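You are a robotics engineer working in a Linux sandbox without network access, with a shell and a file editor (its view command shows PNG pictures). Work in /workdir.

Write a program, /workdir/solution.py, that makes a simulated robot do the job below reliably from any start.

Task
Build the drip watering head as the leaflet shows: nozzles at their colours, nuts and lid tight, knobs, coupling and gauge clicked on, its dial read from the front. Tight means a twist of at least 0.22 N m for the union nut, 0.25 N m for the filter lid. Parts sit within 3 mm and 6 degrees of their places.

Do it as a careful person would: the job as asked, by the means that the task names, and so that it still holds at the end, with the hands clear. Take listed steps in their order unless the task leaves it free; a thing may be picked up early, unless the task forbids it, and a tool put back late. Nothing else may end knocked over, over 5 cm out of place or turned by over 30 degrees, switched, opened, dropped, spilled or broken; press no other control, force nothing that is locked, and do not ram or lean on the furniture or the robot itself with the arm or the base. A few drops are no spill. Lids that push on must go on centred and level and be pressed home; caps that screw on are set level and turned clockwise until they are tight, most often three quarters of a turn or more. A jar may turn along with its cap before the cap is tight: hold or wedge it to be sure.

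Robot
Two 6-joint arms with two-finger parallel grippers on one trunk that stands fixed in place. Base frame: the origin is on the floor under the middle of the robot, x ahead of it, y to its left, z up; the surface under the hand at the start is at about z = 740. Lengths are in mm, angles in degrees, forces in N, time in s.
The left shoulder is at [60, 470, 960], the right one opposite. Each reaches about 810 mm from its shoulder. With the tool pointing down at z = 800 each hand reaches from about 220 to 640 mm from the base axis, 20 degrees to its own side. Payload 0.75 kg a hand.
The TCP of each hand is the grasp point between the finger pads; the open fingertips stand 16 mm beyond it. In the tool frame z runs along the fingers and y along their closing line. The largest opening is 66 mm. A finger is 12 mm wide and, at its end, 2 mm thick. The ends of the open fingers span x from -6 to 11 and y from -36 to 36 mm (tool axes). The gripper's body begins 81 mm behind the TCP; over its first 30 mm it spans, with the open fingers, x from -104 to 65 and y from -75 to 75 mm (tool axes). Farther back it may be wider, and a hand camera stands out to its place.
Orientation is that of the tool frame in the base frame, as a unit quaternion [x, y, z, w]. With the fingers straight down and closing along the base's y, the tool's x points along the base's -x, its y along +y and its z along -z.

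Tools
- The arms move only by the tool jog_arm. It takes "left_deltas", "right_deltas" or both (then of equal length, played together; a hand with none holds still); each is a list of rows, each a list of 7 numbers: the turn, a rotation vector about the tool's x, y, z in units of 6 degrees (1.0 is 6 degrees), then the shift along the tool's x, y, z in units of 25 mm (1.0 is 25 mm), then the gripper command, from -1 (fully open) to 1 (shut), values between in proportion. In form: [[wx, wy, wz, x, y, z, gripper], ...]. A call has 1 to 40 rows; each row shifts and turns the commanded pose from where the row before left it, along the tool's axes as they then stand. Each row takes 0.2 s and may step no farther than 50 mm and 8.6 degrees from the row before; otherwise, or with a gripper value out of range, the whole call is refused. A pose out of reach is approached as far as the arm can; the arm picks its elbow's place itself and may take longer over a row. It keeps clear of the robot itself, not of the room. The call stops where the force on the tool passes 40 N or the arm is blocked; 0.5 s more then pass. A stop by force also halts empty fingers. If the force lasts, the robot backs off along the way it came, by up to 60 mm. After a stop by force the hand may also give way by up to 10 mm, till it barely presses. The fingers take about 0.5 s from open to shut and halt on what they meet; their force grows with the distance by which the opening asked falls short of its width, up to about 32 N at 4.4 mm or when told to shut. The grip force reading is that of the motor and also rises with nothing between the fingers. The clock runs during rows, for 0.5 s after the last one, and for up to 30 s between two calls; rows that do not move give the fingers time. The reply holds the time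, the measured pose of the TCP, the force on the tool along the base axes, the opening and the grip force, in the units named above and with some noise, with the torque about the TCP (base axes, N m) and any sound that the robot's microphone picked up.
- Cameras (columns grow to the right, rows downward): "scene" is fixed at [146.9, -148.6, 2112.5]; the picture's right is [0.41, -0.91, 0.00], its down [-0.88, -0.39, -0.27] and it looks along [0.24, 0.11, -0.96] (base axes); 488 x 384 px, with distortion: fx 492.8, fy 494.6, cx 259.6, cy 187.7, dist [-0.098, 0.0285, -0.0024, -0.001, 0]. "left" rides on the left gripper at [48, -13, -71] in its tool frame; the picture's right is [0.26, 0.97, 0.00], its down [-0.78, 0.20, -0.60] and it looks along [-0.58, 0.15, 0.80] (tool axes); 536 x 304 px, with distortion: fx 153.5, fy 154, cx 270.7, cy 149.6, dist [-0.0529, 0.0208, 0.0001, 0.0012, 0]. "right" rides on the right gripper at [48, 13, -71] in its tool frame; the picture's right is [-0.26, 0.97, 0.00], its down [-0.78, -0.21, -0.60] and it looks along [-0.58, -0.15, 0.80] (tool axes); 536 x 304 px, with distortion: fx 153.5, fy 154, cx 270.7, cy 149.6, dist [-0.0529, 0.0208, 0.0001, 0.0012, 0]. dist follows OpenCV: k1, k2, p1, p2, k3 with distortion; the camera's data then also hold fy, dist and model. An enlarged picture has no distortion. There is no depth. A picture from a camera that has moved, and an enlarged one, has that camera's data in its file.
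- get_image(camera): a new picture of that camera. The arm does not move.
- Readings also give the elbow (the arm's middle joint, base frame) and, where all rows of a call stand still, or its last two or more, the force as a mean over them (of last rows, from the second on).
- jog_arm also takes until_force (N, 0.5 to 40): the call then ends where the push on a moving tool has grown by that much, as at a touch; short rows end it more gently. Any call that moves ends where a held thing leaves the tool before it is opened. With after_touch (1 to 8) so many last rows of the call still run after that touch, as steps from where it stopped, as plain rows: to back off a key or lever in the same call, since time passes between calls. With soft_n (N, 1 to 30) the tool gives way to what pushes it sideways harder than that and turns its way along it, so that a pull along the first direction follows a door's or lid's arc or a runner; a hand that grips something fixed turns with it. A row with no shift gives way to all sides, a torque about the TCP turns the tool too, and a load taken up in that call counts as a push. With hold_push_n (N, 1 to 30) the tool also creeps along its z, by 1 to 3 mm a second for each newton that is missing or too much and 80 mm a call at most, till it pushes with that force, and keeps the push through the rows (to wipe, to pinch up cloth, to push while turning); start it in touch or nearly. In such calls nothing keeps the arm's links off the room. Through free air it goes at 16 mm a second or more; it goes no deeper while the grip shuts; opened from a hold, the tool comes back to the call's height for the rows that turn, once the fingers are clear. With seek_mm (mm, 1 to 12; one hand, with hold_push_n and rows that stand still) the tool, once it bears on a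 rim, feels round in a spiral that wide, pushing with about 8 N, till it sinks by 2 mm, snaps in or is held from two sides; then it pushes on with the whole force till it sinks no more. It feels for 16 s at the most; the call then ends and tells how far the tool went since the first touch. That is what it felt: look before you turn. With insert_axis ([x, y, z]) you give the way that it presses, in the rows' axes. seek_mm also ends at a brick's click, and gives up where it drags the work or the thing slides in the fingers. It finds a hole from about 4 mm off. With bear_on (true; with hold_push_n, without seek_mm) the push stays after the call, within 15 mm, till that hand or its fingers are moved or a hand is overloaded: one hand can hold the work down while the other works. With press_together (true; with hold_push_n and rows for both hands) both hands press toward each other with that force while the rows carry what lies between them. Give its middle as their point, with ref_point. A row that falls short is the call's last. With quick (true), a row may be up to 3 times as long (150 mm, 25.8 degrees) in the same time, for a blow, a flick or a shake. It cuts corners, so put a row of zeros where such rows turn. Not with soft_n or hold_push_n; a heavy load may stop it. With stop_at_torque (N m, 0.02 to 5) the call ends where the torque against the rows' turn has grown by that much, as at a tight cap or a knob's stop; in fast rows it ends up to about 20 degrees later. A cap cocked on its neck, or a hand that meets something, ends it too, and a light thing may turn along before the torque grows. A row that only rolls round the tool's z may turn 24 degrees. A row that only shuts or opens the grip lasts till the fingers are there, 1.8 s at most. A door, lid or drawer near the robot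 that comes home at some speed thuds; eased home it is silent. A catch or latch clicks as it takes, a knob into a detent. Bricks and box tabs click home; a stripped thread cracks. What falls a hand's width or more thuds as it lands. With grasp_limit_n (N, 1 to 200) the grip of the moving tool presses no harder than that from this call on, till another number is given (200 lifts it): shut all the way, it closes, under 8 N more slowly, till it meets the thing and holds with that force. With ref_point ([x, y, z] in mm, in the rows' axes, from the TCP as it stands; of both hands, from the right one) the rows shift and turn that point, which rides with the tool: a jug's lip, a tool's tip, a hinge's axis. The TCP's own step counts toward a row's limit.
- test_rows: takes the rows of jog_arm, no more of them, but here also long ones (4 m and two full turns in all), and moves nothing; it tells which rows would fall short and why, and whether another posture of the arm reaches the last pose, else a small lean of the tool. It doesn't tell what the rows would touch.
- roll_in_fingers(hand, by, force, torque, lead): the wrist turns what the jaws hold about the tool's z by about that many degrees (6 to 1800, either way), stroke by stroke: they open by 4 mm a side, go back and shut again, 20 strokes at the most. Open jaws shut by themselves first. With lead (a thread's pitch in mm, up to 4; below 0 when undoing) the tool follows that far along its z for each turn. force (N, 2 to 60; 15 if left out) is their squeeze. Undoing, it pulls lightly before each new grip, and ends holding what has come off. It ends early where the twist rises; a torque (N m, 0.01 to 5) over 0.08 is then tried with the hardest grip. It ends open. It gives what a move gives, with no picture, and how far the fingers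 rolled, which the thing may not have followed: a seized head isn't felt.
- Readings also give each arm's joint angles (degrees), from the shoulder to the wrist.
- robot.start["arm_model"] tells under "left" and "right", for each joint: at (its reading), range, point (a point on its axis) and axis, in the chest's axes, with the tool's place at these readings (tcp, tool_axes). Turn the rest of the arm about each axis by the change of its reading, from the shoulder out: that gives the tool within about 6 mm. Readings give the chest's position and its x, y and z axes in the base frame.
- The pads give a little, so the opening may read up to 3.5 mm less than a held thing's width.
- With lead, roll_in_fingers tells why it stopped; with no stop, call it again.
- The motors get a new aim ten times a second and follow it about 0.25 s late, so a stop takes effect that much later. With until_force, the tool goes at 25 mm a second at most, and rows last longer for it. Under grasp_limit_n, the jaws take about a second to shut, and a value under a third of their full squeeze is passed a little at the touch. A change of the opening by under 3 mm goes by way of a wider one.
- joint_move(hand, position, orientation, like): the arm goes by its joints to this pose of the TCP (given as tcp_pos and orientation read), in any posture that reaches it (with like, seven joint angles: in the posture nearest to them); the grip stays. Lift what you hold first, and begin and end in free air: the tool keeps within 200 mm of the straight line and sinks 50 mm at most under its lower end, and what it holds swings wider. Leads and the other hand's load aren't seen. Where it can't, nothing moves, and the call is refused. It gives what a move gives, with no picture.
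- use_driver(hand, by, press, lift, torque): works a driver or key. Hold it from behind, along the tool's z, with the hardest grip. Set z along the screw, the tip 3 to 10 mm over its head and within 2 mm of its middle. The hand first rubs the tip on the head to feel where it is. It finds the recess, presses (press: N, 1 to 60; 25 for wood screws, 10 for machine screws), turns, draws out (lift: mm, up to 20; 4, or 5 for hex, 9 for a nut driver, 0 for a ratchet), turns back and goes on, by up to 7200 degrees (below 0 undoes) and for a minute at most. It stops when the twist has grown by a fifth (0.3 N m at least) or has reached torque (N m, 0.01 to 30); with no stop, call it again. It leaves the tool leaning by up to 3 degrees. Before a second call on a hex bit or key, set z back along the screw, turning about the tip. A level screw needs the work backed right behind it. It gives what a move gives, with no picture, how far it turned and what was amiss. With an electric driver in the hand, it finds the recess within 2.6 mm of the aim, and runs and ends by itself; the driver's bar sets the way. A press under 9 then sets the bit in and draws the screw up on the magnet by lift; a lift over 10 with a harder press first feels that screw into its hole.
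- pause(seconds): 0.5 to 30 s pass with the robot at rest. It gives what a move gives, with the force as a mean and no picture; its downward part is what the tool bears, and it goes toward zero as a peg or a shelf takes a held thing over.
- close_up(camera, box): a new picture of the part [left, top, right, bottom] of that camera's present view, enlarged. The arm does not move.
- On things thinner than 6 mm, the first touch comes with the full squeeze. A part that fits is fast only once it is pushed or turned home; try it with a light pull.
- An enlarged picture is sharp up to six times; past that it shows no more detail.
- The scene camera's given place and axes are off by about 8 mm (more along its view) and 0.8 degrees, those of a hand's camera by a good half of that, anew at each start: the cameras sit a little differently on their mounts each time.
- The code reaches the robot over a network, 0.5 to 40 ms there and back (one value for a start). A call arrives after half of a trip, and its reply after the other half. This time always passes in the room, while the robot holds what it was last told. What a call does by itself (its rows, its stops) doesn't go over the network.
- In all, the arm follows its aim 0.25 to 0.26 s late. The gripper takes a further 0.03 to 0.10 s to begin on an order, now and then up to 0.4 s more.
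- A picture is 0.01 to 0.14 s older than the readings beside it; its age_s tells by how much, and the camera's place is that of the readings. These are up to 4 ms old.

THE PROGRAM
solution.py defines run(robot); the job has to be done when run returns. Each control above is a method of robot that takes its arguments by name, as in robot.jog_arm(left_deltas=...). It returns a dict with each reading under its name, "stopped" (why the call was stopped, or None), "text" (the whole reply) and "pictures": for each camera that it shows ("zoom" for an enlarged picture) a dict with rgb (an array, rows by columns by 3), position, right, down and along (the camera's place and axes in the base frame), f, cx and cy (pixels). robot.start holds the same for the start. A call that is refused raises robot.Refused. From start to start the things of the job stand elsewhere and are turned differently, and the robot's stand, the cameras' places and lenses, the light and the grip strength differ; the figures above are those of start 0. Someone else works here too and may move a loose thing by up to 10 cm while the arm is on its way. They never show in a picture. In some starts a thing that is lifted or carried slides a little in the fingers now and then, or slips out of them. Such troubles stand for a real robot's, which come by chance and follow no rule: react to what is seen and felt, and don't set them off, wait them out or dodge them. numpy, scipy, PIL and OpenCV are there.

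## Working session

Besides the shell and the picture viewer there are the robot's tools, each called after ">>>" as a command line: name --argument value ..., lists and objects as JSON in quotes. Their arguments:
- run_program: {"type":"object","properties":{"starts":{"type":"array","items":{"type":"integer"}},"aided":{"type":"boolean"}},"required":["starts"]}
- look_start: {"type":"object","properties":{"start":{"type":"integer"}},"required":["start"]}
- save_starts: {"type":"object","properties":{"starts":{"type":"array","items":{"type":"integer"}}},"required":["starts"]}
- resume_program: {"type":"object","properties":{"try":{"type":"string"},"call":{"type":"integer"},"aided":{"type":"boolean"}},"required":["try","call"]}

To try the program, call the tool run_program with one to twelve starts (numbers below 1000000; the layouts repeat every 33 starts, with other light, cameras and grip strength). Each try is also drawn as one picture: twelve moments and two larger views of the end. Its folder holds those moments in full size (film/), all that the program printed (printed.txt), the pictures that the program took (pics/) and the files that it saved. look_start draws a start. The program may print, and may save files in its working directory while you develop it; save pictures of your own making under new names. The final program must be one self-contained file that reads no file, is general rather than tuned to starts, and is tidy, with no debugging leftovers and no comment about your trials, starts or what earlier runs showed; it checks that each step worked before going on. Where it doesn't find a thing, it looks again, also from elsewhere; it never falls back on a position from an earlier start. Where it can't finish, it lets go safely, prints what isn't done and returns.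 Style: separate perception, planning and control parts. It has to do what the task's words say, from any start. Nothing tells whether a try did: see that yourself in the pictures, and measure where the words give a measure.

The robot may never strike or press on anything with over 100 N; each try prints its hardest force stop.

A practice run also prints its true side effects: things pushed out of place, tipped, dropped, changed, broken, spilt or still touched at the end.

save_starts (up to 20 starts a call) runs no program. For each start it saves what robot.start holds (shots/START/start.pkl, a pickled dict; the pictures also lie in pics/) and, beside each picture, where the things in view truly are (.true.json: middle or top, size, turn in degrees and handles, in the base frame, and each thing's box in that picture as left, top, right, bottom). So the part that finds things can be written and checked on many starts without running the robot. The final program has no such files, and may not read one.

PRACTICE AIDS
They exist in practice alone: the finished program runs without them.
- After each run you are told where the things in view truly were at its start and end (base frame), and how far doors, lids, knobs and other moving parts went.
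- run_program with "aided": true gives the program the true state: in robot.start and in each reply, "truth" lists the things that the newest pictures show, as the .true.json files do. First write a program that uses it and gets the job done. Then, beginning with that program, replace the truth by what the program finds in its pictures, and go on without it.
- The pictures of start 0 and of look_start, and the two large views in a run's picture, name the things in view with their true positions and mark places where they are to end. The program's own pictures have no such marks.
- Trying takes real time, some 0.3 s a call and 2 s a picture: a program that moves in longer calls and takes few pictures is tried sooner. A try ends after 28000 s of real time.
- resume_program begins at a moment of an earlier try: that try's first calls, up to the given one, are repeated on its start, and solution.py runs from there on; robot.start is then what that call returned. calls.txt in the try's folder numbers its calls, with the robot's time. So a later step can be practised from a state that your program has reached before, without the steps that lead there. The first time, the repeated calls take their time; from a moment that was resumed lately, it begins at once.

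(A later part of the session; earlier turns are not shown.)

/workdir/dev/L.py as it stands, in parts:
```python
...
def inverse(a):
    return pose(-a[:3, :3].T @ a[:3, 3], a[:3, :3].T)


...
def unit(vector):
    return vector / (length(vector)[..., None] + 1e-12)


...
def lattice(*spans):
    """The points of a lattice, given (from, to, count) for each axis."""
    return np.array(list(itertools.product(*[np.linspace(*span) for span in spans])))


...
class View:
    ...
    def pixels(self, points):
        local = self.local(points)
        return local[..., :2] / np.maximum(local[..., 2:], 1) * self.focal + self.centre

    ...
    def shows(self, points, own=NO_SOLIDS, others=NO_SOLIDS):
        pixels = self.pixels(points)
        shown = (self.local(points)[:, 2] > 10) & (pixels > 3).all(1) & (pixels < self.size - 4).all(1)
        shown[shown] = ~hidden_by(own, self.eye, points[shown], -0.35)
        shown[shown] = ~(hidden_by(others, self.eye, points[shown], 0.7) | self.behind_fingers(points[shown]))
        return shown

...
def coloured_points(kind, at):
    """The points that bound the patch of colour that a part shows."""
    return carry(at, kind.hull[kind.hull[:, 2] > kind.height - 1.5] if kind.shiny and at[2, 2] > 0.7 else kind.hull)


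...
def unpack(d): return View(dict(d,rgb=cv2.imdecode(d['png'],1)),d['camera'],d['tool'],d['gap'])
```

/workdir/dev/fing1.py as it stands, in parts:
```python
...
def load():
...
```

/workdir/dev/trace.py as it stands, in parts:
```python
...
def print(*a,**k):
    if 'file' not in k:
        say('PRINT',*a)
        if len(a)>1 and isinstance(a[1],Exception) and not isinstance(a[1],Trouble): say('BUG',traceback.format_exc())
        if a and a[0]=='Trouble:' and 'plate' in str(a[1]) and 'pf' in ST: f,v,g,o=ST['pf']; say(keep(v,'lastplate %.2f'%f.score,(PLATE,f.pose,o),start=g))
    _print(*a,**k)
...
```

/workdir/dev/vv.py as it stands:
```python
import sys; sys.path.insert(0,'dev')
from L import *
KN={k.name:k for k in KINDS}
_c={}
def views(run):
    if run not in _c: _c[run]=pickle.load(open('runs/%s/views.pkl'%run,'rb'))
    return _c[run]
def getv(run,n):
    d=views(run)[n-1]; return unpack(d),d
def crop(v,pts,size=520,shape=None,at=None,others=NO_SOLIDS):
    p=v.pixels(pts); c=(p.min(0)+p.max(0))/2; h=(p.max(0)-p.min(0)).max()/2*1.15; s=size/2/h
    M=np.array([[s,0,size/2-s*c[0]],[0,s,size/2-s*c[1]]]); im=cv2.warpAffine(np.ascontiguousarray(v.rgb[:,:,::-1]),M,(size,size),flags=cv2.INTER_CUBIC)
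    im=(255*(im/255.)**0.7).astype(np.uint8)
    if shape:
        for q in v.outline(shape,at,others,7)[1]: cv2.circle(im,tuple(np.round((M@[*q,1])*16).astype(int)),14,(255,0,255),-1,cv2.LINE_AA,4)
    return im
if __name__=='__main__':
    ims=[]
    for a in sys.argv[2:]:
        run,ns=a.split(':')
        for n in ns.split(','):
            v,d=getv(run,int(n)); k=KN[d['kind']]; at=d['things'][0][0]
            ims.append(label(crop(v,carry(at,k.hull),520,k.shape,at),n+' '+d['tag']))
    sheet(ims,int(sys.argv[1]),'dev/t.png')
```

View /workdir/dev/t.png

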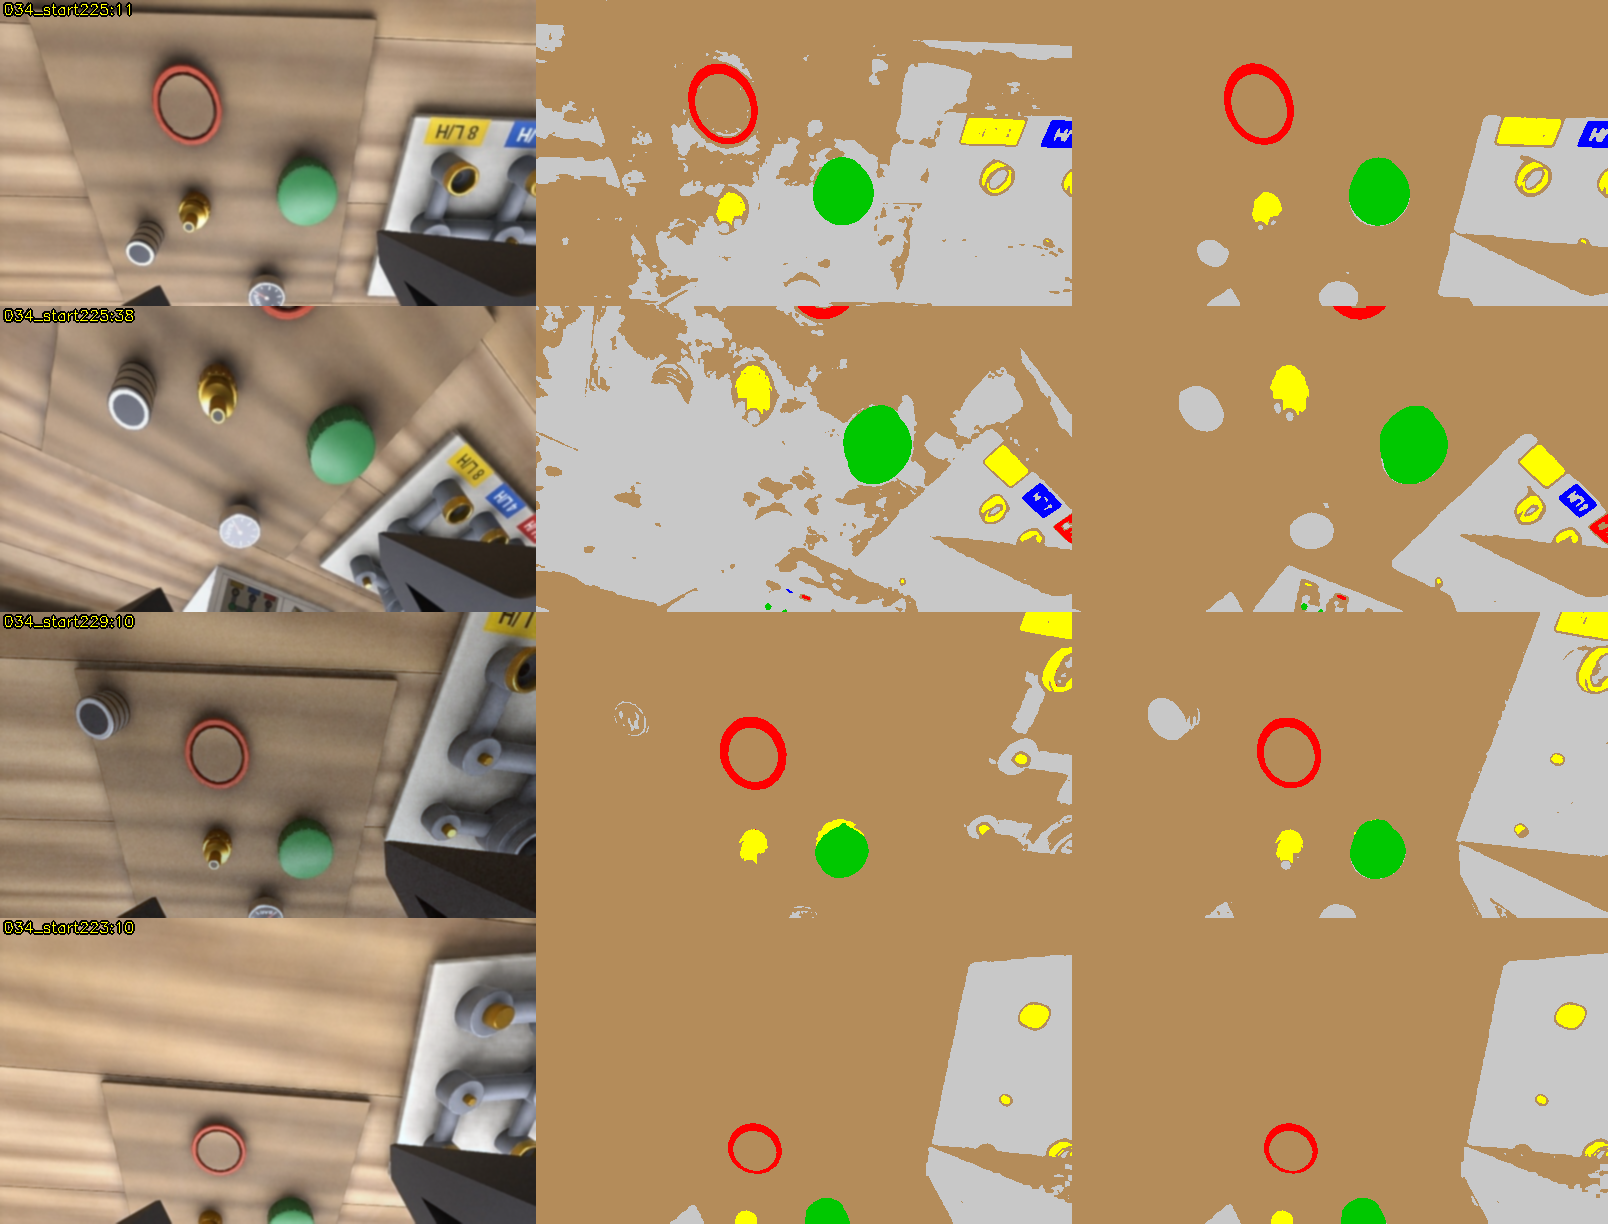

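```bash
cd /workdir; export OMP_NUM_THREADS=1 OPENBLAS_NUM_THREADS=1; cp -r src src_034; cat > dev/w3.py <<'E'
from vv import *
import glob
WB=pickle.load(open('dev/wb.pkl','rb'))
way=unit(np.array([.22,-.29]))
for run in sorted(os.path.basename(d) for d in glob.glob('runs/03[1-4]_start*')+glob.glob('runs/028_start*')):
    s=run.split('start')[1]
    if (s,'L') not in WB: continue
    try: V=pickle.load(open('runs/%s/views.pkl'%run,'rb'))
    except Exception: continue
    res={}
    for d in V:
        if d['tag']=='parts' or d.get('kind') in ('filter screen','pressure gauge','union nut') and d['tag'].startswith(d['kind']):
            v=unpack(d); hand='L' if (inverse(v.tool)@v.camera)[1,3]<0 else 'R'
            w=np.nanmedian(WB[s,hand][:,0],0); l=np.log(v.smooth*np.float32(w[1]/w)+10); t=(l[...,::2]-l[...,1:2])@way
            def at(p):
                p=p[v.shows(p)]; c,r=v.pixels(p).round().astype(int).T; return t[r,c]
            if d['tag']=='parts':
                g=lattice((230,680,60),(-520,-130,50),(745,745,1)) if hand=='R' else lattice((230,680,60),(230,520,40),(745,745,1)); x=at(g)
                if len(x)>300: res.setdefault('wood'+hand,[]).append(np.percentile(x,10))
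            elif float(d['tag'].split()[-1])>.7:
                k=KN[d['kind']]; a=d['things'][0][0]; p=coloured_points(k,a); x=at(p.mean(0)+(p-p.mean(0))*.75)
                if len(x)>5 and a[2,2]>.7: res.setdefault(k.name.split()[-1],[]).append(np.percentile(x,75))
    print(run,{k:(round(float(np.median(x)),2),round(float(min(x) if 'wood' in k else max(x)),2)) for k,x in sorted(res.items())})
    del V
print('boundary now',(np.array([.08,-.085])@way))
E
python3 dev/w3.py 2>&1 | grep -v Warn
```

```text
031_start101 {'screen': (-0.06, -0.06), 'woodL': (0.15, -0.02), 'woodR': (0.16, -0.06)}
031_start107 {'screen': (-0.06, -0.06), 'woodL': (0.11, 0.1), 'woodR': (0.17, -0.08)}
031_start111 {'gauge': (-0.05, -0.05), 'nut': (-0.06, 0.0), 'screen': (-0.06, -0.06), 'woodL': (0.13, 0.09), 'woodR': (0.17, 0.0)}
031_start115 {'gauge': (-0.07, -0.05), 'nut': (0.08, 0.14), 'screen': (-0.05, -0.05), 'woodL': (0.15, -0.03), 'woodR': (0.17, -0.06)}
031_start122 {'screen': (-0.06, -0.06), 'woodL': (0.17, -0.05), 'woodR': (0.19, -0.06)}
031_start133 {'gauge': (-0.07, -0.06), 'nut': (0.05, 0.12), 'screen': (-0.07, -0.06), 'woodL': (0.18, 0.14), 'woodR': (0.18, -0.03)}
032_start101 {'gauge': (-0.05, -0.05), 'nut': (-0.0, 0.04), 'screen': (-0.06, -0.06), 'woodL': (0.07, -0.02), 'woodR': (0.16, -0.06)}
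032_start107 {'gauge': (-0.06, -0.06), 'nut': (0.08, 0.13), 'screen': (-0.06, -0.06), 'woodL': (-0.01, -0.04), 'woodR': (0.16, -0.07)}
032_start122 {'gauge': (-0.07, -0.07), 'nut': (0.01, 0.05), 'screen': (-0.06, -0.06), 'woodL': (0.17, -0.05), 'woodR': (0.19, -0.06)}
032_start135 {'gauge': (-0.04, -0.03), 'nut': (-0.01, 0.04), 'screen': (-0.03, -0.02), 'woodL': (0.16, -0.07), 'woodR': (0.18, -0.05)}
032_start139 {'gauge': (-0.07, -0.07), 'nut': (-0.01, 0.07), 'screen': (-0.08, -0.07), 'woodL': (0.16, -0.04), 'woodR': (0.18, 0.16)}
032_start146 {'gauge': (-0.06, -0.04), 'nut': (-0.03, 0.03), 'screen': (-0.05, -0.04), 'woodL': (0.18, 0.11), 'woodR': (0.16, -0.06)}
032_start151 {'gauge': (-0.07, -0.06), 'screen': (-0.07, -0.07), 'woodL': (0.16, 0.07), 'woodR': (0.18, -0.02)}
032_start157 {'gauge': (-0.04, -0.0), 'nut': (-0.02, 0.01), 'screen': (-0.03, -0.02), 'woodL': (0.16, -0.06), 'woodR': (0.17, -0.06)}
032_start162 {'gauge': (-0.04, -0.03), 'nut': (-0.01, 0.01), 'screen': (-0.06, -0.06), 'woodL': (0.15, -0.03), 'woodR': (0.17, 0.16)}
032_start166 {'gauge': (-0.08, -0.06), 'nut': (0.06, 0.12), 'screen': (-0.08, -0.07), 'woodL': (0.18, 0.07), 'woodR': (0.16, 0.13)}
033_start200 {'nut': (-0.02, 0.0), 'woodL': (0.17, 0.13), 'woodR': (0.18, -0.07)}
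033_start201 {'gauge': (-0.08, -0.08), 'nut': (-0.01, 0.04), 'woodL': (0.16, -0.05), 'woodR': (0.18, -0.07)}
033_start202 {'nut': (0.07, 0.11), 'screen': (-0.07, -0.07), 'woodL': (0.17, 0.16), 'woodR': (0.15, -0.06)}
033_start203 {'gauge': (-0.03, -0.02), 'nut': (0.02, 0.05), 'woodL': (0.16, -0.05), 'woodR': (0.16, -0.05)}
033_start205 {'nut': (-0.01, 0.05), 'woodL': (0.14, -0.05), 'woodR': (0.18, 0.15)}
033_start207 {'nut': (0.0, 0.07), 'screen': (-0.07, -0.07), 'woodL': (0.17, 0.17), 'woodR': (0.09, -0.06)}
033_start208 {'gauge': (-0.06, -0.06), 'nut': (0.1, 0.12), 'woodL': (0.17, 0.01), 'woodR': (0.19, -0.03)}
033_start209 {'nut': (-0.03, 0.01), 'screen': (-0.06, -0.05), 'woodL': (0.17, 0.04), 'woodR': (0.17, -0.02)}
033_start211 {'gauge': (-0.0, -0.0), 'nut': (-0.03, 0.01), 'woodL': (0.13, 0.07), 'woodR': (0.18, 0.16)}
033_start212 {'nut': (0.02, 0.07), 'screen': (-0.04, -0.02), 'woodL': (0.13, -0.04), 'woodR': (0.15, -0.01)}
034_start220 {'gauge': (-0.05, -0.04), 'nut': (0.03, 0.16), 'screen': (-0.06, -0.06), 'woodL': (0.18, 0.18), 'woodR': (0.18, -0.03)}
034_start221 {'gauge': (-0.02, -0.02), 'nut': (0.01, 0.09), 'screen': (-0.06, -0.05), 'woodL': (0.13, -0.01), 'woodR': (0.18, -0.06)}
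034_start222 {'gauge': (-0.04, -0.03), 'nut': (0.04, 0.12), 'screen': (-0.06, -0.06), 'woodL': (0.16, -0.04), 'woodR': (0.18, -0.05)}
034_start223 {'gauge': (-0.07, -0.04), 'nut': (0.01, 0.07), 'screen': (-0.07, -0.07), 'woodL': (0.17, 0.11), 'woodR': (0.19, 0.13)}
034_start224 {'gauge': (-0.06, -0.06), 'nut': (0.02, 0.12), 'screen': (-0.05, -0.04), 'woodL': (0.09, 0.0), 'woodR': (0.19, -0.05)}
034_start225 {'gauge': (-0.06, -0.06), 'nut': (0.0, 0.03), 'screen': (-0.05, -0.04), 'woodL': (0.16, -0.05), 'woodR': (0.17, -0.06)}
034_start226 {'gauge': (-0.02, -0.02), 'nut': (-0.02, 0.0), 'screen': (-0.03, -0.0), 'woodL': (0.15, 0.04), 'woodR': (0.19, -0.03)}
034_start227 {'gauge': (-0.08, -0.08), 'nut': (0.0, 0.06), 'screen': (-0.07, -0.06), 'woodL': (0.17, -0.04), 'woodR': (0.19, 0.15)}
034_start228 {'gauge': (-0.05, -0.04), 'nut': (0.01, 0.06), 'screen': (-0.06, -0.06), 'woodL': (0.12, -0.06), 'woodR': (0.19, -0.06)}
034_start229 {'gauge': (-0.07, -0.06), 'nut': (0.0, 0.04), 'screen': (-0.07, -0.06), 'woodL': (0.15, -0.04), 'woodR': (0.18, -0.06)}
boundary now 0.11606967653632337
```

```bash
cd /workdir; grep -n '=====\|PRINT\|DROPP\|TRUTH\|   ! \|approach\|lower\|mount' runs/034_start227/log.txt | cut -c1-220 | head -60; grep -n 'fallen? pressure gauge \[\[' runs/034_start227/log.txt | cut -c1-200 | head -20
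```

```text
1:   3.4 mount 0.94 [ 47.27 -19.49 -66.35]
2:   3.4 mount 0.98 [ 51.1   10.22 -71.03]
32: 115.0 ===== filter screen 0 call 63 real 118
50: 170.6  approach filter screen [583.  41. 768.] left pitch 30 cost 5.3 to [398.  29. 786.]
52: 179.5  approach filter screen [591.  34. 767.] left pitch 35 cost 6.9 to [398.  29. 786.]
63: 210.8   lower False 72.1(-0.2,2.0) 63.1(0.3,1.1) 51.9(-0.1,0.7) 51.0(0.7,-0.9) 51.0(1.0,-0.9) 49.4(-2.8,-1.3)F3/1 49.2(-2.6,-1.5)F3/10
67: 228.8   lower False 72.3(-1.4,0.6) 61.8(0.2,-1.3) 52.2(-0.0,-1.4) 50.9(0.2,-1.3) 50.9(0.4,-1.4) 51.0(-0.3,-1.5)F3/5
70: 246.2   lower False 75.3(1.9,-1.1) 66.4(0.7,-1.0) 57.8(0.4,-0.9) 51.9(0.1,-1.2) 51.8(0.2,-1.1) 50.3(-2.4,0.7)F3/3 49.2(-3.2,-0.1)F3/14 49.1(-3.0,0.0)F3/14
74: 264.3   lower False 74.9(-0.6,-0.3) 64.2(-0.6,-0.1) 55.1(-0.2,-0.8) 50.5(0.1,-1.7) 50.5(0.2,-1.7) 50.5(-0.1,-1.9)F3/6
77: 283.7   lower False 74.6(1.1,-0.0) 66.7(0.5,0.5) 59.6(0.1,0.9) 52.5(0.6,0.1) 51.9(0.9,-1.0) 49.4(-3.6,-1.0)F3/10 49.1(-3.7,-1.5)F3/18
80: 300.2   lower False 75.3(0.1,0.4) 69.1(0.4,-1.8) 59.3(0.1,-1.2) 50.8(-0.4,-1.4) 50.4(-0.2,-1.5) 48.8(-1.9,-0.5)F3/4 48.3(-2.6,-0.8)F3/15
84: 319.3   lower False 75.7(0.3,0.7) 68.0(0.0,0.4) 60.2(-0.2,0.5) 52.2(-0.1,0.6) 52.0(0.3,0.3) 51.0(-2.2,0.2)F3/7 50.6(-2.8,-0.1)F3/11
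87: 334.6   lower False 72.9(0.1,0.8) 65.1(-0.3,0.4) 58.1(0.2,0.1) 52.9(1.9,0.9) 50.9(2.4,-0.3) 50.2(1.4,-0.7) 49.0(-1.1,-0.8)F3/4 49.0(-1.2,-0.7)F3/4
90: 354.2   lower False 73.7(0.2,0.9) 66.1(0.6,0.3) 57.8(0.1,0.0) 54.5(1.6,-0.7) 54.6(3.1,-1.8) 54.7(0.4,-0.1)F3/2
93: 367.5   lower False 76.2(-0.2,1.1) 67.7(0.5,0.4) 57.3(0.2,1.9) 56.2(3.1,0.1) 56.2(3.1,0.3) 56.2(1.7,0.5)F3/9
94: 368.4 PRINT Trouble: the filter screen does not go on
101: 396.6 ===== filter screen 0 call 290 real 438
102: 396.6  approach filter screen [379. 239. 759.] left pitch 5 cost 0.1 to [399.  30. 786.]
104: 400.3  approach filter screen [386. 242. 757.] left pitch 5 cost 0.1 to [399.  30. 786.]
115: 436.3   lower False 68.6(-1.5,0.6) 56.0(-0.6,0.7) 54.0(1.4,0.8) 53.9(2.0,0.9) 54.0(1.8,0.9)F3/3
118: 454.1   lower False 73.7(1.2,0.5) 65.6(1.8,0.6) 59.2(1.8,0.7) 53.7(1.6,0.7) 53.5(2.3,0.8) 53.8(1.9,0.7)F3/11
121: 466.7   lower False 76.5(1.4,0.4) 63.0(0.7,0.4) 53.8(1.0,0.2) 53.5(2.4,0.2) 53.6(0.8,0.1)F3/3
124: 483.4   lower False 71.9(-0.3,-2.1) 62.4(-1.1,0.3) 53.5(-0.2,0.4) 53.5(1.3,0.5) 53.6(1.2,0.5)F3/14
127: 494.5   lower False 66.3(-1.8,0.8) 55.2(-1.4,1.4) 54.1(1.4,1.4) 54.1(1.9,1.5) 54.3(1.8,1.6)F3/12
130: 510.9   lower False 70.5(-0.7,1.9) 58.8(-1.4,1.7) 53.8(1.3,1.8) 53.9(3.0,2.1) 53.9(2.0,2.1)F3/15
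134: 527.2   lower False 70.3(-1.4,0.6) 57.9(-2.0,1.8) 54.3(3.0,2.0) 54.2(3.1,2.0) 54.3(2.8,2.0)F3/14
138: 543.4   lower False 78.3(2.0,0.5) 64.4(-0.6,0.0) 53.3(0.0,0.3) 53.3(2.3,0.3) 53.5(2.1,0.3)F3/11
141: 555.4   lower False 69.3(-0.2,1.9) 60.0(-0.8,2.0) 53.6(-0.2,1.8) 53.7(1.0,1.9) 53.8(0.7,1.9)F3/6
145: 572.0   lower False 69.8(-1.1,1.2) 57.3(-0.9,2.0) 54.2(1.8,2.0) 54.1(2.2,2.0) 54.3(0.6,1.9)F3/13
146: 573.0 PRINT Trouble: the filter screen does not go on
153: 600.2 ===== filter screen 0 call 476 real 649
154: 600.2  approach filter screen [337. 199. 755.] left pitch 0 cost 0.1 to [397.  35. 786.]
166: 630.4   lower False 73.8(-0.3,-0.3) 65.5(1.0,-0.3) 57.3(0.8,-0.4) 55.1(2.6,-0.1) 54.9(2.8,-0.1) 55.1(1.7,-0.0)F3/7
170: 649.2   lower False 77.2(1.6,1.1) 67.8(1.0,1.3) 60.2(0.8,1.1) 55.2(1.9,1.2) 55.1(2.9,1.0) 55.3(1.5,1.3)F3/7
174: 668.1   lower False 73.3(0.4,2.1) 65.0(0.8,1.9) 58.5(1.0,2.0) 55.2(1.0,2.0) 55.2(1.1,2.1) 55.2(0.8,2.1)F3/11
178: 685.0   lower False 69.7(-0.2,2.7) 63.0(1.6,1.2) 54.9(1.4,1.4) 54.6(2.1,1.4) 54.9(-0.6,1.4)F3/13
182: 701.7   lower False 73.2(-1.9,-0.9) 59.4(-4.4,1.9) 55.7(0.3,2.2) 55.7(1.4,2.3) 55.8(0.3,2.0)F3/13
185: 720.0   lower False 76.2(0.8,0.4) 66.2(-1.0,0.3) 58.4(-0.2,0.4) 50.7(-1.2,0.5) 50.7(-1.2,0.5) 50.4(-1.2,0.6)F3/11
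189: 739.1   lower False 71.7(0.1,0.9) 64.8(0.1,0.6) 59.3(1.0,0.8) 54.9(1.4,0.8) 54.8(1.9,0.9) 54.9(1.1,0.9)F3/2
193: 756.8   lower False 70.8(0.4,1.2) 61.1(0.3,0.8) 54.9(0.8,0.7) 54.6(1.5,0.7) 54.7(1.0,0.7)F3/13
197: 774.6   lower False 67.4(-0.4,2.3) 58.2(0.1,2.3) 54.9(1.2,2.0) 54.7(1.7,2.1) 55.0(1.2,2.1)F3/16
201: 791.7   lower False 70.3(-1.3,-0.9) 64.9(0.1,1.3) 54.8(-0.7,1.4) 54.8(0.9,1.4) 54.9(-0.0,1.2)F3/1
202: 792.6 PRINT Trouble: the filter screen does not go on
208: 822.4 ===== filter screen 0 call 673 real 943
209: 822.4  approach filter screen [296. 200. 757.] left pitch 0 cost 0.1 to [396.  35. 786.]
221: 855.0   lower False 72.2(2.1,0.7) 63.4(0.9,0.7) 56.6(2.1,0.6) 56.5(3.2,0.6) 56.7(2.5,0.6)F3/17
224: 867.1   lower False 72.6(0.7,0.4) 63.2(1.7,0.2) 56.8(2.5,0.1) 56.7(3.4,0.2) 56.9(2.4,0.2)F3/19
227: 883.5   lower False 69.6(-2.5,-1.1) 59.0(-0.0,0.4) 56.3(1.5,0.1) 56.2(1.5,0.0) 56.3(1.4,0.1)F3/16
230: 899.9   lower False 74.5(0.8,0.4) 60.3(-2.1,-0.3) 50.1(-0.6,-0.7) 50.1(-0.6,-0.6) 49.9(-0.4,-0.7)F3/9
233: 913.1   lower False 71.3(-0.2,1.0) 57.3(-0.5,1.6) 56.6(2.4,1.6) 56.7(-0.1,1.6)F3/3
236: 926.6   lower False 73.1(1.1,-1.3) 65.7(0.3,0.5) 55.5(-0.7,0.4) 50.4(-0.3,0.3) 50.3(-0.3,0.4) 50.5(-0.3,0.3)F3/11
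240: 943.9   lower False 72.8(-1.7,-0.7) 62.2(-2.5,-0.6) 50.3(-3.6,-0.5) 49.8(-3.4,-0.6) 49.8(-3.4,-0.6)F3/23
243: 958.7   lower False 72.2(0.2,-0.2) 59.4(0.0,-0.3) 54.5(2.6,-0.2) 49.8(0.9,0.1) 49.8(1.1,0.1) 49.8(0.9,0.2)F3/10
246: 970.5   lower False 71.2(-1.8,1.0) 57.8(-0.7,1.1) 50.7(-1.1,1.3) 50.7(-1.1,1.3) 50.8(-1.3,1.3)F3/5
249: 988.2   lower False 76.8(1.2,-1.6) 65.6(0.1,-1.4) 55.1(-0.1,-1.6) 52.2(0.3,-1.4) 52.1(0.4,-1.5) 51.7(0.2,-1.5)F3/15
250: 989.1 PRINT Trouble: the filter screen does not go on
258:1012.4 ===== filter gasket 0 call 847 real 1208
259:1012.4  approach filter gasket [ 509. -310.  757.] right pitch 15 cost 1.7 to [396.  36. 821.]
274:1058.2   lower True  end [-1.9 -0.7 78.5] tilt 0.4
277:1062.0 ===== filter lid 0 call 890 real 1284
482:1627.9   fallen? pressure gauge [[679, -107, 775]] v232
485:1640.6   fallen? pressure gauge [[678, -128, 772], [675, -109, 774], [708, -84, 741], [716, -156, 746]] v235
486:1645.5   fallen? pressure gauge [[789, -175, 752]] v236
487:1650.6   fallen? pressure gauge [[648, -103, 780], [658, -128, 773], [660, -86, 771], [690, -154, 751], [651, -65, 777]] v237
492:1670.7   fallen? pressure gauge [[817, -182, 768]] v242
498:1697.7   fallen? pressure gauge [[374, -52, 754], [408, -25, 754], [419, -22, 796], [374, -68, 758]] v248
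558:1949.3   fallen? pressure gauge [[679, -107, 775]] v308
561:1962.5   fallen? pressure gauge [[678, -145, 773], [713, -128, 747], [707, -95, 742]] v311
563:1973.3   fallen? pressure gauge [[632, -76, 793], [650, -98, 780], [692, -42, 751]] v313
568:1997.9   fallen? pressure gauge [[796, -194, 786], [815, -227, 779], [770, -246, 776]] v318
570:2008.8   fallen? pressure gauge [[414, -7, 748]] v320
576:2044.8   fallen? pressure gauge [[399, -27, 785], [377, -52, 766], [373, -60, 741]] v326
583:2093.6   fallen? pressure gauge [[351, -105, 757]] v333
587:2119.2   fallen? pressure gauge [[641, 81, 770], [644, 104, 768], [691, 14, 749], [693, 37, 741], [693, 146, 741], [794, 30, 758]] v337
589:2129.3   fallen? pressure gauge [[420, -13, 790], [438, -6, 811]] v339
597:2182.2   fallen? pressure gauge [[322, -66, 777], [331, -37, 771], [345, -112, 794], [372, -100, 784]] v347
602:2218.1   fallen? pressure gauge [[409, -14, 746]] v352
605:2238.0   fallen? pressure gauge [[318, -53, 776]] v355
609:2266.8   fallen? pressure gauge [[353, 81, 748], [319, -88, 796], [328, -80, 777]] v359
617:2324.8   fallen? pressure gauge [[343, 82, 784], [405, 88, 798]] v367
```

```bash
cd /workdir; grep -n '=====\|PRINT\|DROPP\|TRUTH\|FALLEN\|   ! \|approach\|lower\|mount' runs/034_start221/log.txt | cut -c1-250 | head -50
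```

```text
1:   3.4 mount 0.98 [ 54.56 -14.93 -74.64]
2:   3.4 mount 0.95 [ 45.94  14.77 -70.27]
37: 130.1 ===== filter screen 0 call 71 real 137
38: 130.1  approach filter screen [342. 123. 772.] left pitch 0 cost 0.0 to [295. 240. 740.]
81: 278.5  approach filter screen [296. 239. 765.] left pitch 0 cost 0.0 to [380.  36. 786.]
93: 319.2   lower True 76.2(1.4,-0.1) 66.4(0.1,1.5) 55.2(-1.0,1.6) 45.8(-0.7,0.5) 43.2(-0.0,0.4) 43.1(-0.1,0.4) 43.0(0.2,0.5)F3/7
96: 323.2 ===== filter gasket 0 call 193 real 341
97: 323.2  approach filter gasket [ 452. -261.  754.] right pitch 10 cost 0.8 to [379.  37. 821.]
105: 353.1 PRINT Trouble: the fingers closed to 0 mm on the filter gasket
111: 369.8 ===== filter gasket 0 call 227 real 383
112: 369.8  approach filter gasket [ 451. -257.  758.] right pitch 10 cost 0.8 to [379.  37. 821.]
114: 377.9  approach filter gasket [ 448. -259.  758.] right pitch 5 cost 3.5 to [379.  37. 821.]
120: 397.7 DROPPING filter gasket [ 462. -211.  831.]
121: 403.7 TRUTH [('filter gasket', [469.0, -208.0, 753.0], -109.0, 7)]
122: 403.7 PRINT Trouble: dropped
128: 420.9 ===== filter gasket 0 call 261 real 430
130: 435.7   FALLEN 0.83 307 [ 466. -207.  755.] tilt 6 v73
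131: 435.7  approach filter gasket [ 466. -207.  755.] right pitch 10 cost 1.4 to [379.  37. 821.]
143: 474.8   lower True 79.9(-0.4,0.5) 76.5(-0.8,-0.3) end [ 0.1  0.3 76.6] tilt 0.6
146: 478.6 ===== filter lid 0 call 303 real 488
147: 478.6  approach filter lid [ 540. -171.  764.] right pitch 15 cost 0.9 to [379.  36. 819.]
151: 485.4  approach filter lid [ 488. -154.  763.] right pitch 15 cost 1.0 to [379.  36. 819.]
162: 521.1   lower True 81.3(0.5,1.5) 79.3(1.1,0.1) 78.1(1.1,0.1) 75.6(-0.2,0.1) 75.7(0.0,0.1) 74.6(-0.4,0.3)F3/15 74.8(-0.6,0.3)F3/7
178: 608.3    ! jog_arm stopped in row 22 (left hand): the torque grew by the amount asked; the commanded pose is now the measured one []
185: 614.0 ===== hose coupling -78 call 392 real 626
186: 614.0  approach hose coupling [ 542. -263.  775.] right pitch 30 cost 5.1 to [372. 115. 789.]
199: 669.7   lower False 65.3(-1.7,2.1) 62.7(-1.0,1.5) 60.0(-0.6,0.4) 58.7(-0.7,-0.1) 58.1(-0.5,-0.2) 57.9(-0.6,-0.1)F3/6 57.5(-1.0,-0.0)F6/5 54.6(-4.2,0.2)F9/10 51.2(-2.9,0.1)F6/10 50.7(-1.2,0.2)F3/6 50.8(-1.7,0.2)F6/10 50.7(-2.4,-0.0)F9/14 50.0(-2.
203: 685.2   lower False 64.3(-0.2,3.1) 63.6(-0.0,2.9) 63.3(-0.1,2.8)F3/13 63.4(-3.9,3.1)F6/22
207: 695.8   lower False 65.9(0.6,-0.9)
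210: 722.6   lower False 66.9(-1.1,-1.2) 66.0(-0.2,-0.8) 65.9(-0.7,-0.2) 60.0(-1.4,0.1) 59.3(-1.4,0.1) 57.8(-1.5,-0.2)F3/22 57.2(-1.6,0.0)F3/6 56.2(-2.2,-0.1)F6/21 55.9(-1.9,-0.2)F6/22 51.2(-3.9,-0.4)F9/12 51.0(-3.9,-0.2)F6/15 50.5(-3.4,-0.3)F9/16 49
211: 724.6    ! jog_arm stopped in row 3 (right hand): the force on the tool passed its limit at 40 N (the readings are from after the stop); the commanded pose is now the measured one []
212: 724.6 PRINT Trouble: stopped in row 3 (right hand): the force on the tool passed its limit at 40 N (the readings are from after the stop); the commanded pose is now the measured one
215: 728.5    ! jog_arm stopped in row 4 (right hand): the force on the tool passed its limit at 40 N (the readings are from after the stop); the commanded pose is now the measured one []
216: 728.5 PRINT Trouble: stopped in row 4 (right hand): the force on the tool passed its limit at 40 N (the readings are from after the stop); the commanded pose is now the measured one
217: 728.5 ===== hose coupling -78 call 494 real 825
219: 729.9    ! jog_arm stopped in row 4 (right hand): the force on the tool passed its limit at 40 N (the readings are from after the stop); the commanded pose is now the measured one []
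220: 729.9 PRINT Trouble: stopped in row 4 (right hand): the force on the tool passed its limit at 40 N (the readings are from after the stop); the commanded pose is now the measured one
226: 765.4 ===== hose coupling -78 call 515 real 871
227: 765.4  approach hose coupling [ 295. -159.  765.] right pitch 30 cost 5.3 to [371. 115. 789.]
238: 818.4   lower True 65.3(0.6,-0.4) 63.1(-0.3,-0.2) 60.5(0.4,0.3) 58.8(0.4,0.0) 58.6(0.5,-0.0) 57.8(-1.2,0.1)F3/5 51.8(-2.5,0.0)F6/10 51.8(-2.2,0.0)F3/4 51.6(-1.4,-0.2)F6/5 50.0(-1.7,0.1)F9/14 49.8(-1.7,0.1)F9/18 49.2(-1.6,-0.1)F12/19 48.9(-1.9,-0
244: 842.9    ! jog_arm  ['heard: snap']
248: 847.3 ===== pressure gauge 78 call 572 real 988
249: 847.3  approach pressure gauge [ 627. -209.  765.] right pitch 20 cost 2.6 to [388. -40. 790.]
252: 855.2  approach pressure gauge [ 627. -210.  766.] right pitch 20 cost 1.7 to [388. -40. 790.]
268: 887.9    ! jog_arm  ['heard: snap']
269: 887.9   lower True 61.1(0.7,0.1) 60.5(0.6,-0.0) 57.2(-0.1,0.0) 56.9(-0.0,0.3) 56.6(-0.2,0.8)F3/8 54.9(-1.9,0.6)F6/5 50.2(-2.0,0.8)F6/4 47.5(-1.8,0.8)F3/7 47.1(-0.5,0.7) 46.4(-0.9,1.0)F3/7
273: 891.9 ===== valve knob -78.0 call 609 real 1055
274: 891.9  approach valve knob [635. 259. 755.] left pitch 15 cost 1.1 to [307. 107. 791.]
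287: 938.3    ! jog_arm  ['heard: snap']
288: 938.3   lower True 59.1(-0.3,0.5) 56.3(0.1,0.4) 54.0(0.7,0.2) 51.9(0.3,-0.2) 49.2(0.2,0.0) 47.9(0.4,-0.0) 47.1(0.5,-0.3) 46.8(0.3,-0.6)F3/9
```

```bash
cd /workdir; sed -n '185,247p' runs/034_start221/log.txt | cut -c1-900
```

```text
 614.0 ===== hose coupling -78 call 392 real 626
 614.0  approach hose coupling [ 542. -263.  775.] right pitch 30 cost 5.1 to [372. 115. 789.]
 623.3   part hose coupling 0.83 at [ 542.8 -264.5  748.3] tilt 0 d [ 0.7 -1.  -0.7] v99
 625.2   part hose coupling 0.83 at [ 543.  -264.7  748.6] tilt 0 d [ 0.2 -0.2  0.3] v100
 626.3   settle [-0.5 -0.6  0.7  0.   0.1 -0.5]
 630.0   sunk [-1.6  0.7 -1.4 -0.   0.4  0.1]
 631.4   closed 23.4 32.4
 634.6   held 0.85 161 change [-1.8 -0.3  2.4 -0.2 -0.   0.1] gap 23.4 v101
 634.6  insert -78
 641.3   held 0.89 166 change [-0.2  0.1  0.3 -0.1 -0.2  0.1] gap 23.8 v102
 641.3   plate 0.98 769 d [-0.7 -0.1 -0.1  0.   0.1  0.6] fresh v103
 643.6   held 0.87 166 change [-0.   0.   0.  -0.  -0.1  0. ] gap 23.8 v104
 643.6   plate 0.99 817 d [ 0.4  0.4 -1.1  0.   0.2  0.2]  v105
 650.5   settle [-1.  -1.2 -3.4 -0.7  0.4 -0.5]
 669.7   lower False 65.3(-1.7,2.1) 62.7(-1.0,1.5) 60.0(-0.6,0.4) 58.7(-0.7,-0.1) 58.1(-0.5,-0.2) 57.9(-0.6,-0.1)F3/6 57.5(-1.0,-0.0)F6/5 54.6(-4.2,0.2)F9/10 51.2(-2.9,0.1)F6/10 50.7(-1.2,0.2)F3/6 50.8(-1.7,0.2)F6/10 50.7(-2.4,-0.0)F9/14 50.0(-2.8,-0.1)F12/17 49.8(-3.3,-0.0)F15/25 49.2(-4.0,0.2)F18/20 48.9(-4.2,0.1)F21/27 48.7(-4.6,-0.0)F24/28
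 672.4   held 0.77 154 change [-4.9  0.   1.1  0.1 -8.6 -0. ] gap 23.8 v106
 672.4   plate 0.96 743 d [ 0.5 -1.2 -0.2 -0.2  0.3  0.7]  v107
 680.7   settle [-0.3 -1.5  0.8 -1.5  0.6 -1. ]
 685.2   lower False 64.3(-0.2,3.1) 63.6(-0.0,2.9) 63.3(-0.1,2.8)F3/13 63.4(-3.9,3.1)F6/22
 687.7   held 0.88 155 change [-0.2  0.   0.2 -0.  -0.3  0. ] gap 23.8 v108
 687.7   plate 0.95 600 d [-0.8 -0.2 -0.8  0.1  0.1 -0.3]  v109
 694.6   settle [ 1.3  1.3  1.8  0.8 -0.5 -0.6]
 695.8   lower False 65.9(0.6,-0.9)
 697.8   held 0.86 155 change [-0.1 -0.   0.   0.  -0.1 -0. ] gap 23.8 v110
 697.8   plate 0.94 570 d [-0.5 -0.  -0.2  0.1  0.2 -0.1]  v111
 722.6   lower False 66.9(-1.1,-1.2) 66.0(-0.2,-0.8) 65.9(-0.7,-0.2) 60.0(-1.4,0.1) 59.3(-1.4,0.1) 57.8(-1.5,-0.2)F3/22 57.2(-1.6,0.0)F3/6 56.2(-2.2,-0.1)F6/21 55.9(-1.9,-0.2)F6/22 51.2(-3.9,-0.4)F9/12 51.0(-3.9,-0.2)F6/15 50.5(-3.4,-0.3)F9/16 49.9(-3.4,-0.5)F12/18 49.8(-3.7,-0.3)F15/28 49.5(-4.0,-0.3)F18/19 48.0(-4.9,-0.5)F21/22
 724.6    ! jog_arm stopped in row 3 (right hand): the force on the tool passed its limit at 40 N (the readings are from after the stop); the commanded pose is now the measured one []
 724.6 PRINT Trouble: stopped in row 3 (right hand): the force on the tool passed its limit at 40 N (the readings are from after the stop); the commanded pose is now the measured one
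 724.6 RECOVER call 489 
 724.6    right [368. 108. 829.] 23.4 v112
 728.5    ! jog_arm stopped in row 4 (right hand): the force on the tool passed its limit at 40 N (the readings are from after the stop); the commanded pose is now the measured one []
 728.5 PRINT Trouble: stopped in row 4 (right hand): the force on the tool passed its limit at 40 N (the readings are from after the stop); the commanded pose is now the measured one
 728.5 ===== hose coupling -78 call 494 real 825
 728.5  put_down
 729.9    ! jog_arm stopped in row 4 (right hand): the force on the tool passed its limit at 40 N (the readings are from after the stop); the commanded pose is now the measured one []
 729.9 PRINT Trouble: stopped in row 4 (right hand): the force on the tool passed its limit at 40 N (the readings are from after the stop); the commanded pose is now the measured one
 729.9 RECOVER call 495 
 729.9    right [367. 105. 838.] 23.4 v113
 743.6 find_plate 0.86 595 [314.  30. 740.] v114
 743.6  put_down
 753.5   held 0.75 143 change [ -7.9  -0.3   0.5   0.4 -15.2  -0.1] gap 23.4 v115
 765.4 ===== hose coupling -78 call 515 real 871
 765.4  approach hose coupling [ 295. -159.  765.] right pitch 30 cost 5.3 to [371. 115. 789.]
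 774.6   part hose coupling 0.87 at [ 294.7 -157.5  738. ] tilt 1 d [-0.   1.8 -0.7] v116
 776.9   part hose coupling 0.87 at [ 295.4 -157.7  738.2] tilt 1 d [ 0.7 -0.2  0.2] v117
 782.2   sunk [ 0.8 -0.  -0.6  0.2  0.1 -0.3]
 783.1   closed 23.8 32.8
 786.2   held 0.82 166 change [-0.6 -0.   0.8 -0.2  0.1  0.1] gap 23.8 v118
 786.2  insert -78
 793.4   held 0.82 166 change [ 0.1 -0.1 -0.   0.1 -0.  -0. ] gap 23.8 v119
 793.4   plate 0.96 708 d [-0.9 -1.   0.8 -0.4  0.3 -0. ] fresh v120
 795.6   held 0.81 166 change [ 0.   0.  -0.1 -0.  -0.   0. ] gap 23.8 v121
 795.6   plate 0.98 773 d [-0.2 -0.4 -0.6  0.1  0.2  0.1]  v122
 818.4   lower True 65.3(0.6,-0.4) 63.1(-0.3,-0.2) 60.5(0.4,0.3) 58.8(0.4,0.0) 58.6(0.5,-0.0) 57.8(-1.2,0.1)F3/5 51.8(-2.5,0.0)F6/10 51.8(-2.2,0.0)F3/4 51.6(-1.4,-0.2)F6/5 50.0(-1.7,0.1)F9/14 49.8(-1.7,0.1)F9/18 49.2(-1.6,-0.1)F12/19 48.9(-1.9,-0.1)F15/18 48.4(-2.6,-0.0)F18/15 47.9(-3.5,-0.1)F21/15 47.5(-4.0,-0.1)F24/25
 822.8   plate 0.96 360 d [-0.3 -0.2  0.2 -0.5  0.2  0.1]  v123
 822.8   SEATED True True 0.84 142 [-0.5 -0.   2.8  3.1 -1.2]  v124
 822.8  PRESS None
 831.5   plate 0.83 440 d [-2.3  1.4 -0.2  0.4  0.8 -0.5] fresh v125
 838.1   sunk [ 0.5 -0.8 -0.2  0.2  0.3  0.1]
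 842.9    ! jog_arm  ['heard: snap']
 847.3  pressed True 83.4(0.8,-0.1)F0/5 82.2(0.5,-0.2)F0/14 81.6(0.9,-0.1)F0/4 80.7(2.1,-0.1)F3/11 80.4(2.1,-0.1)F6/14 78.1(1.5,-0.5)F9/18
 847.3   plate 0.85 402 d [-1.6  0.7  0.1  0.4  0.7  0. ]  v126
 847.3   SEATED True True 0.82 132 [-1.   0.7  1.9 -0.2 -2. ]  v127
```

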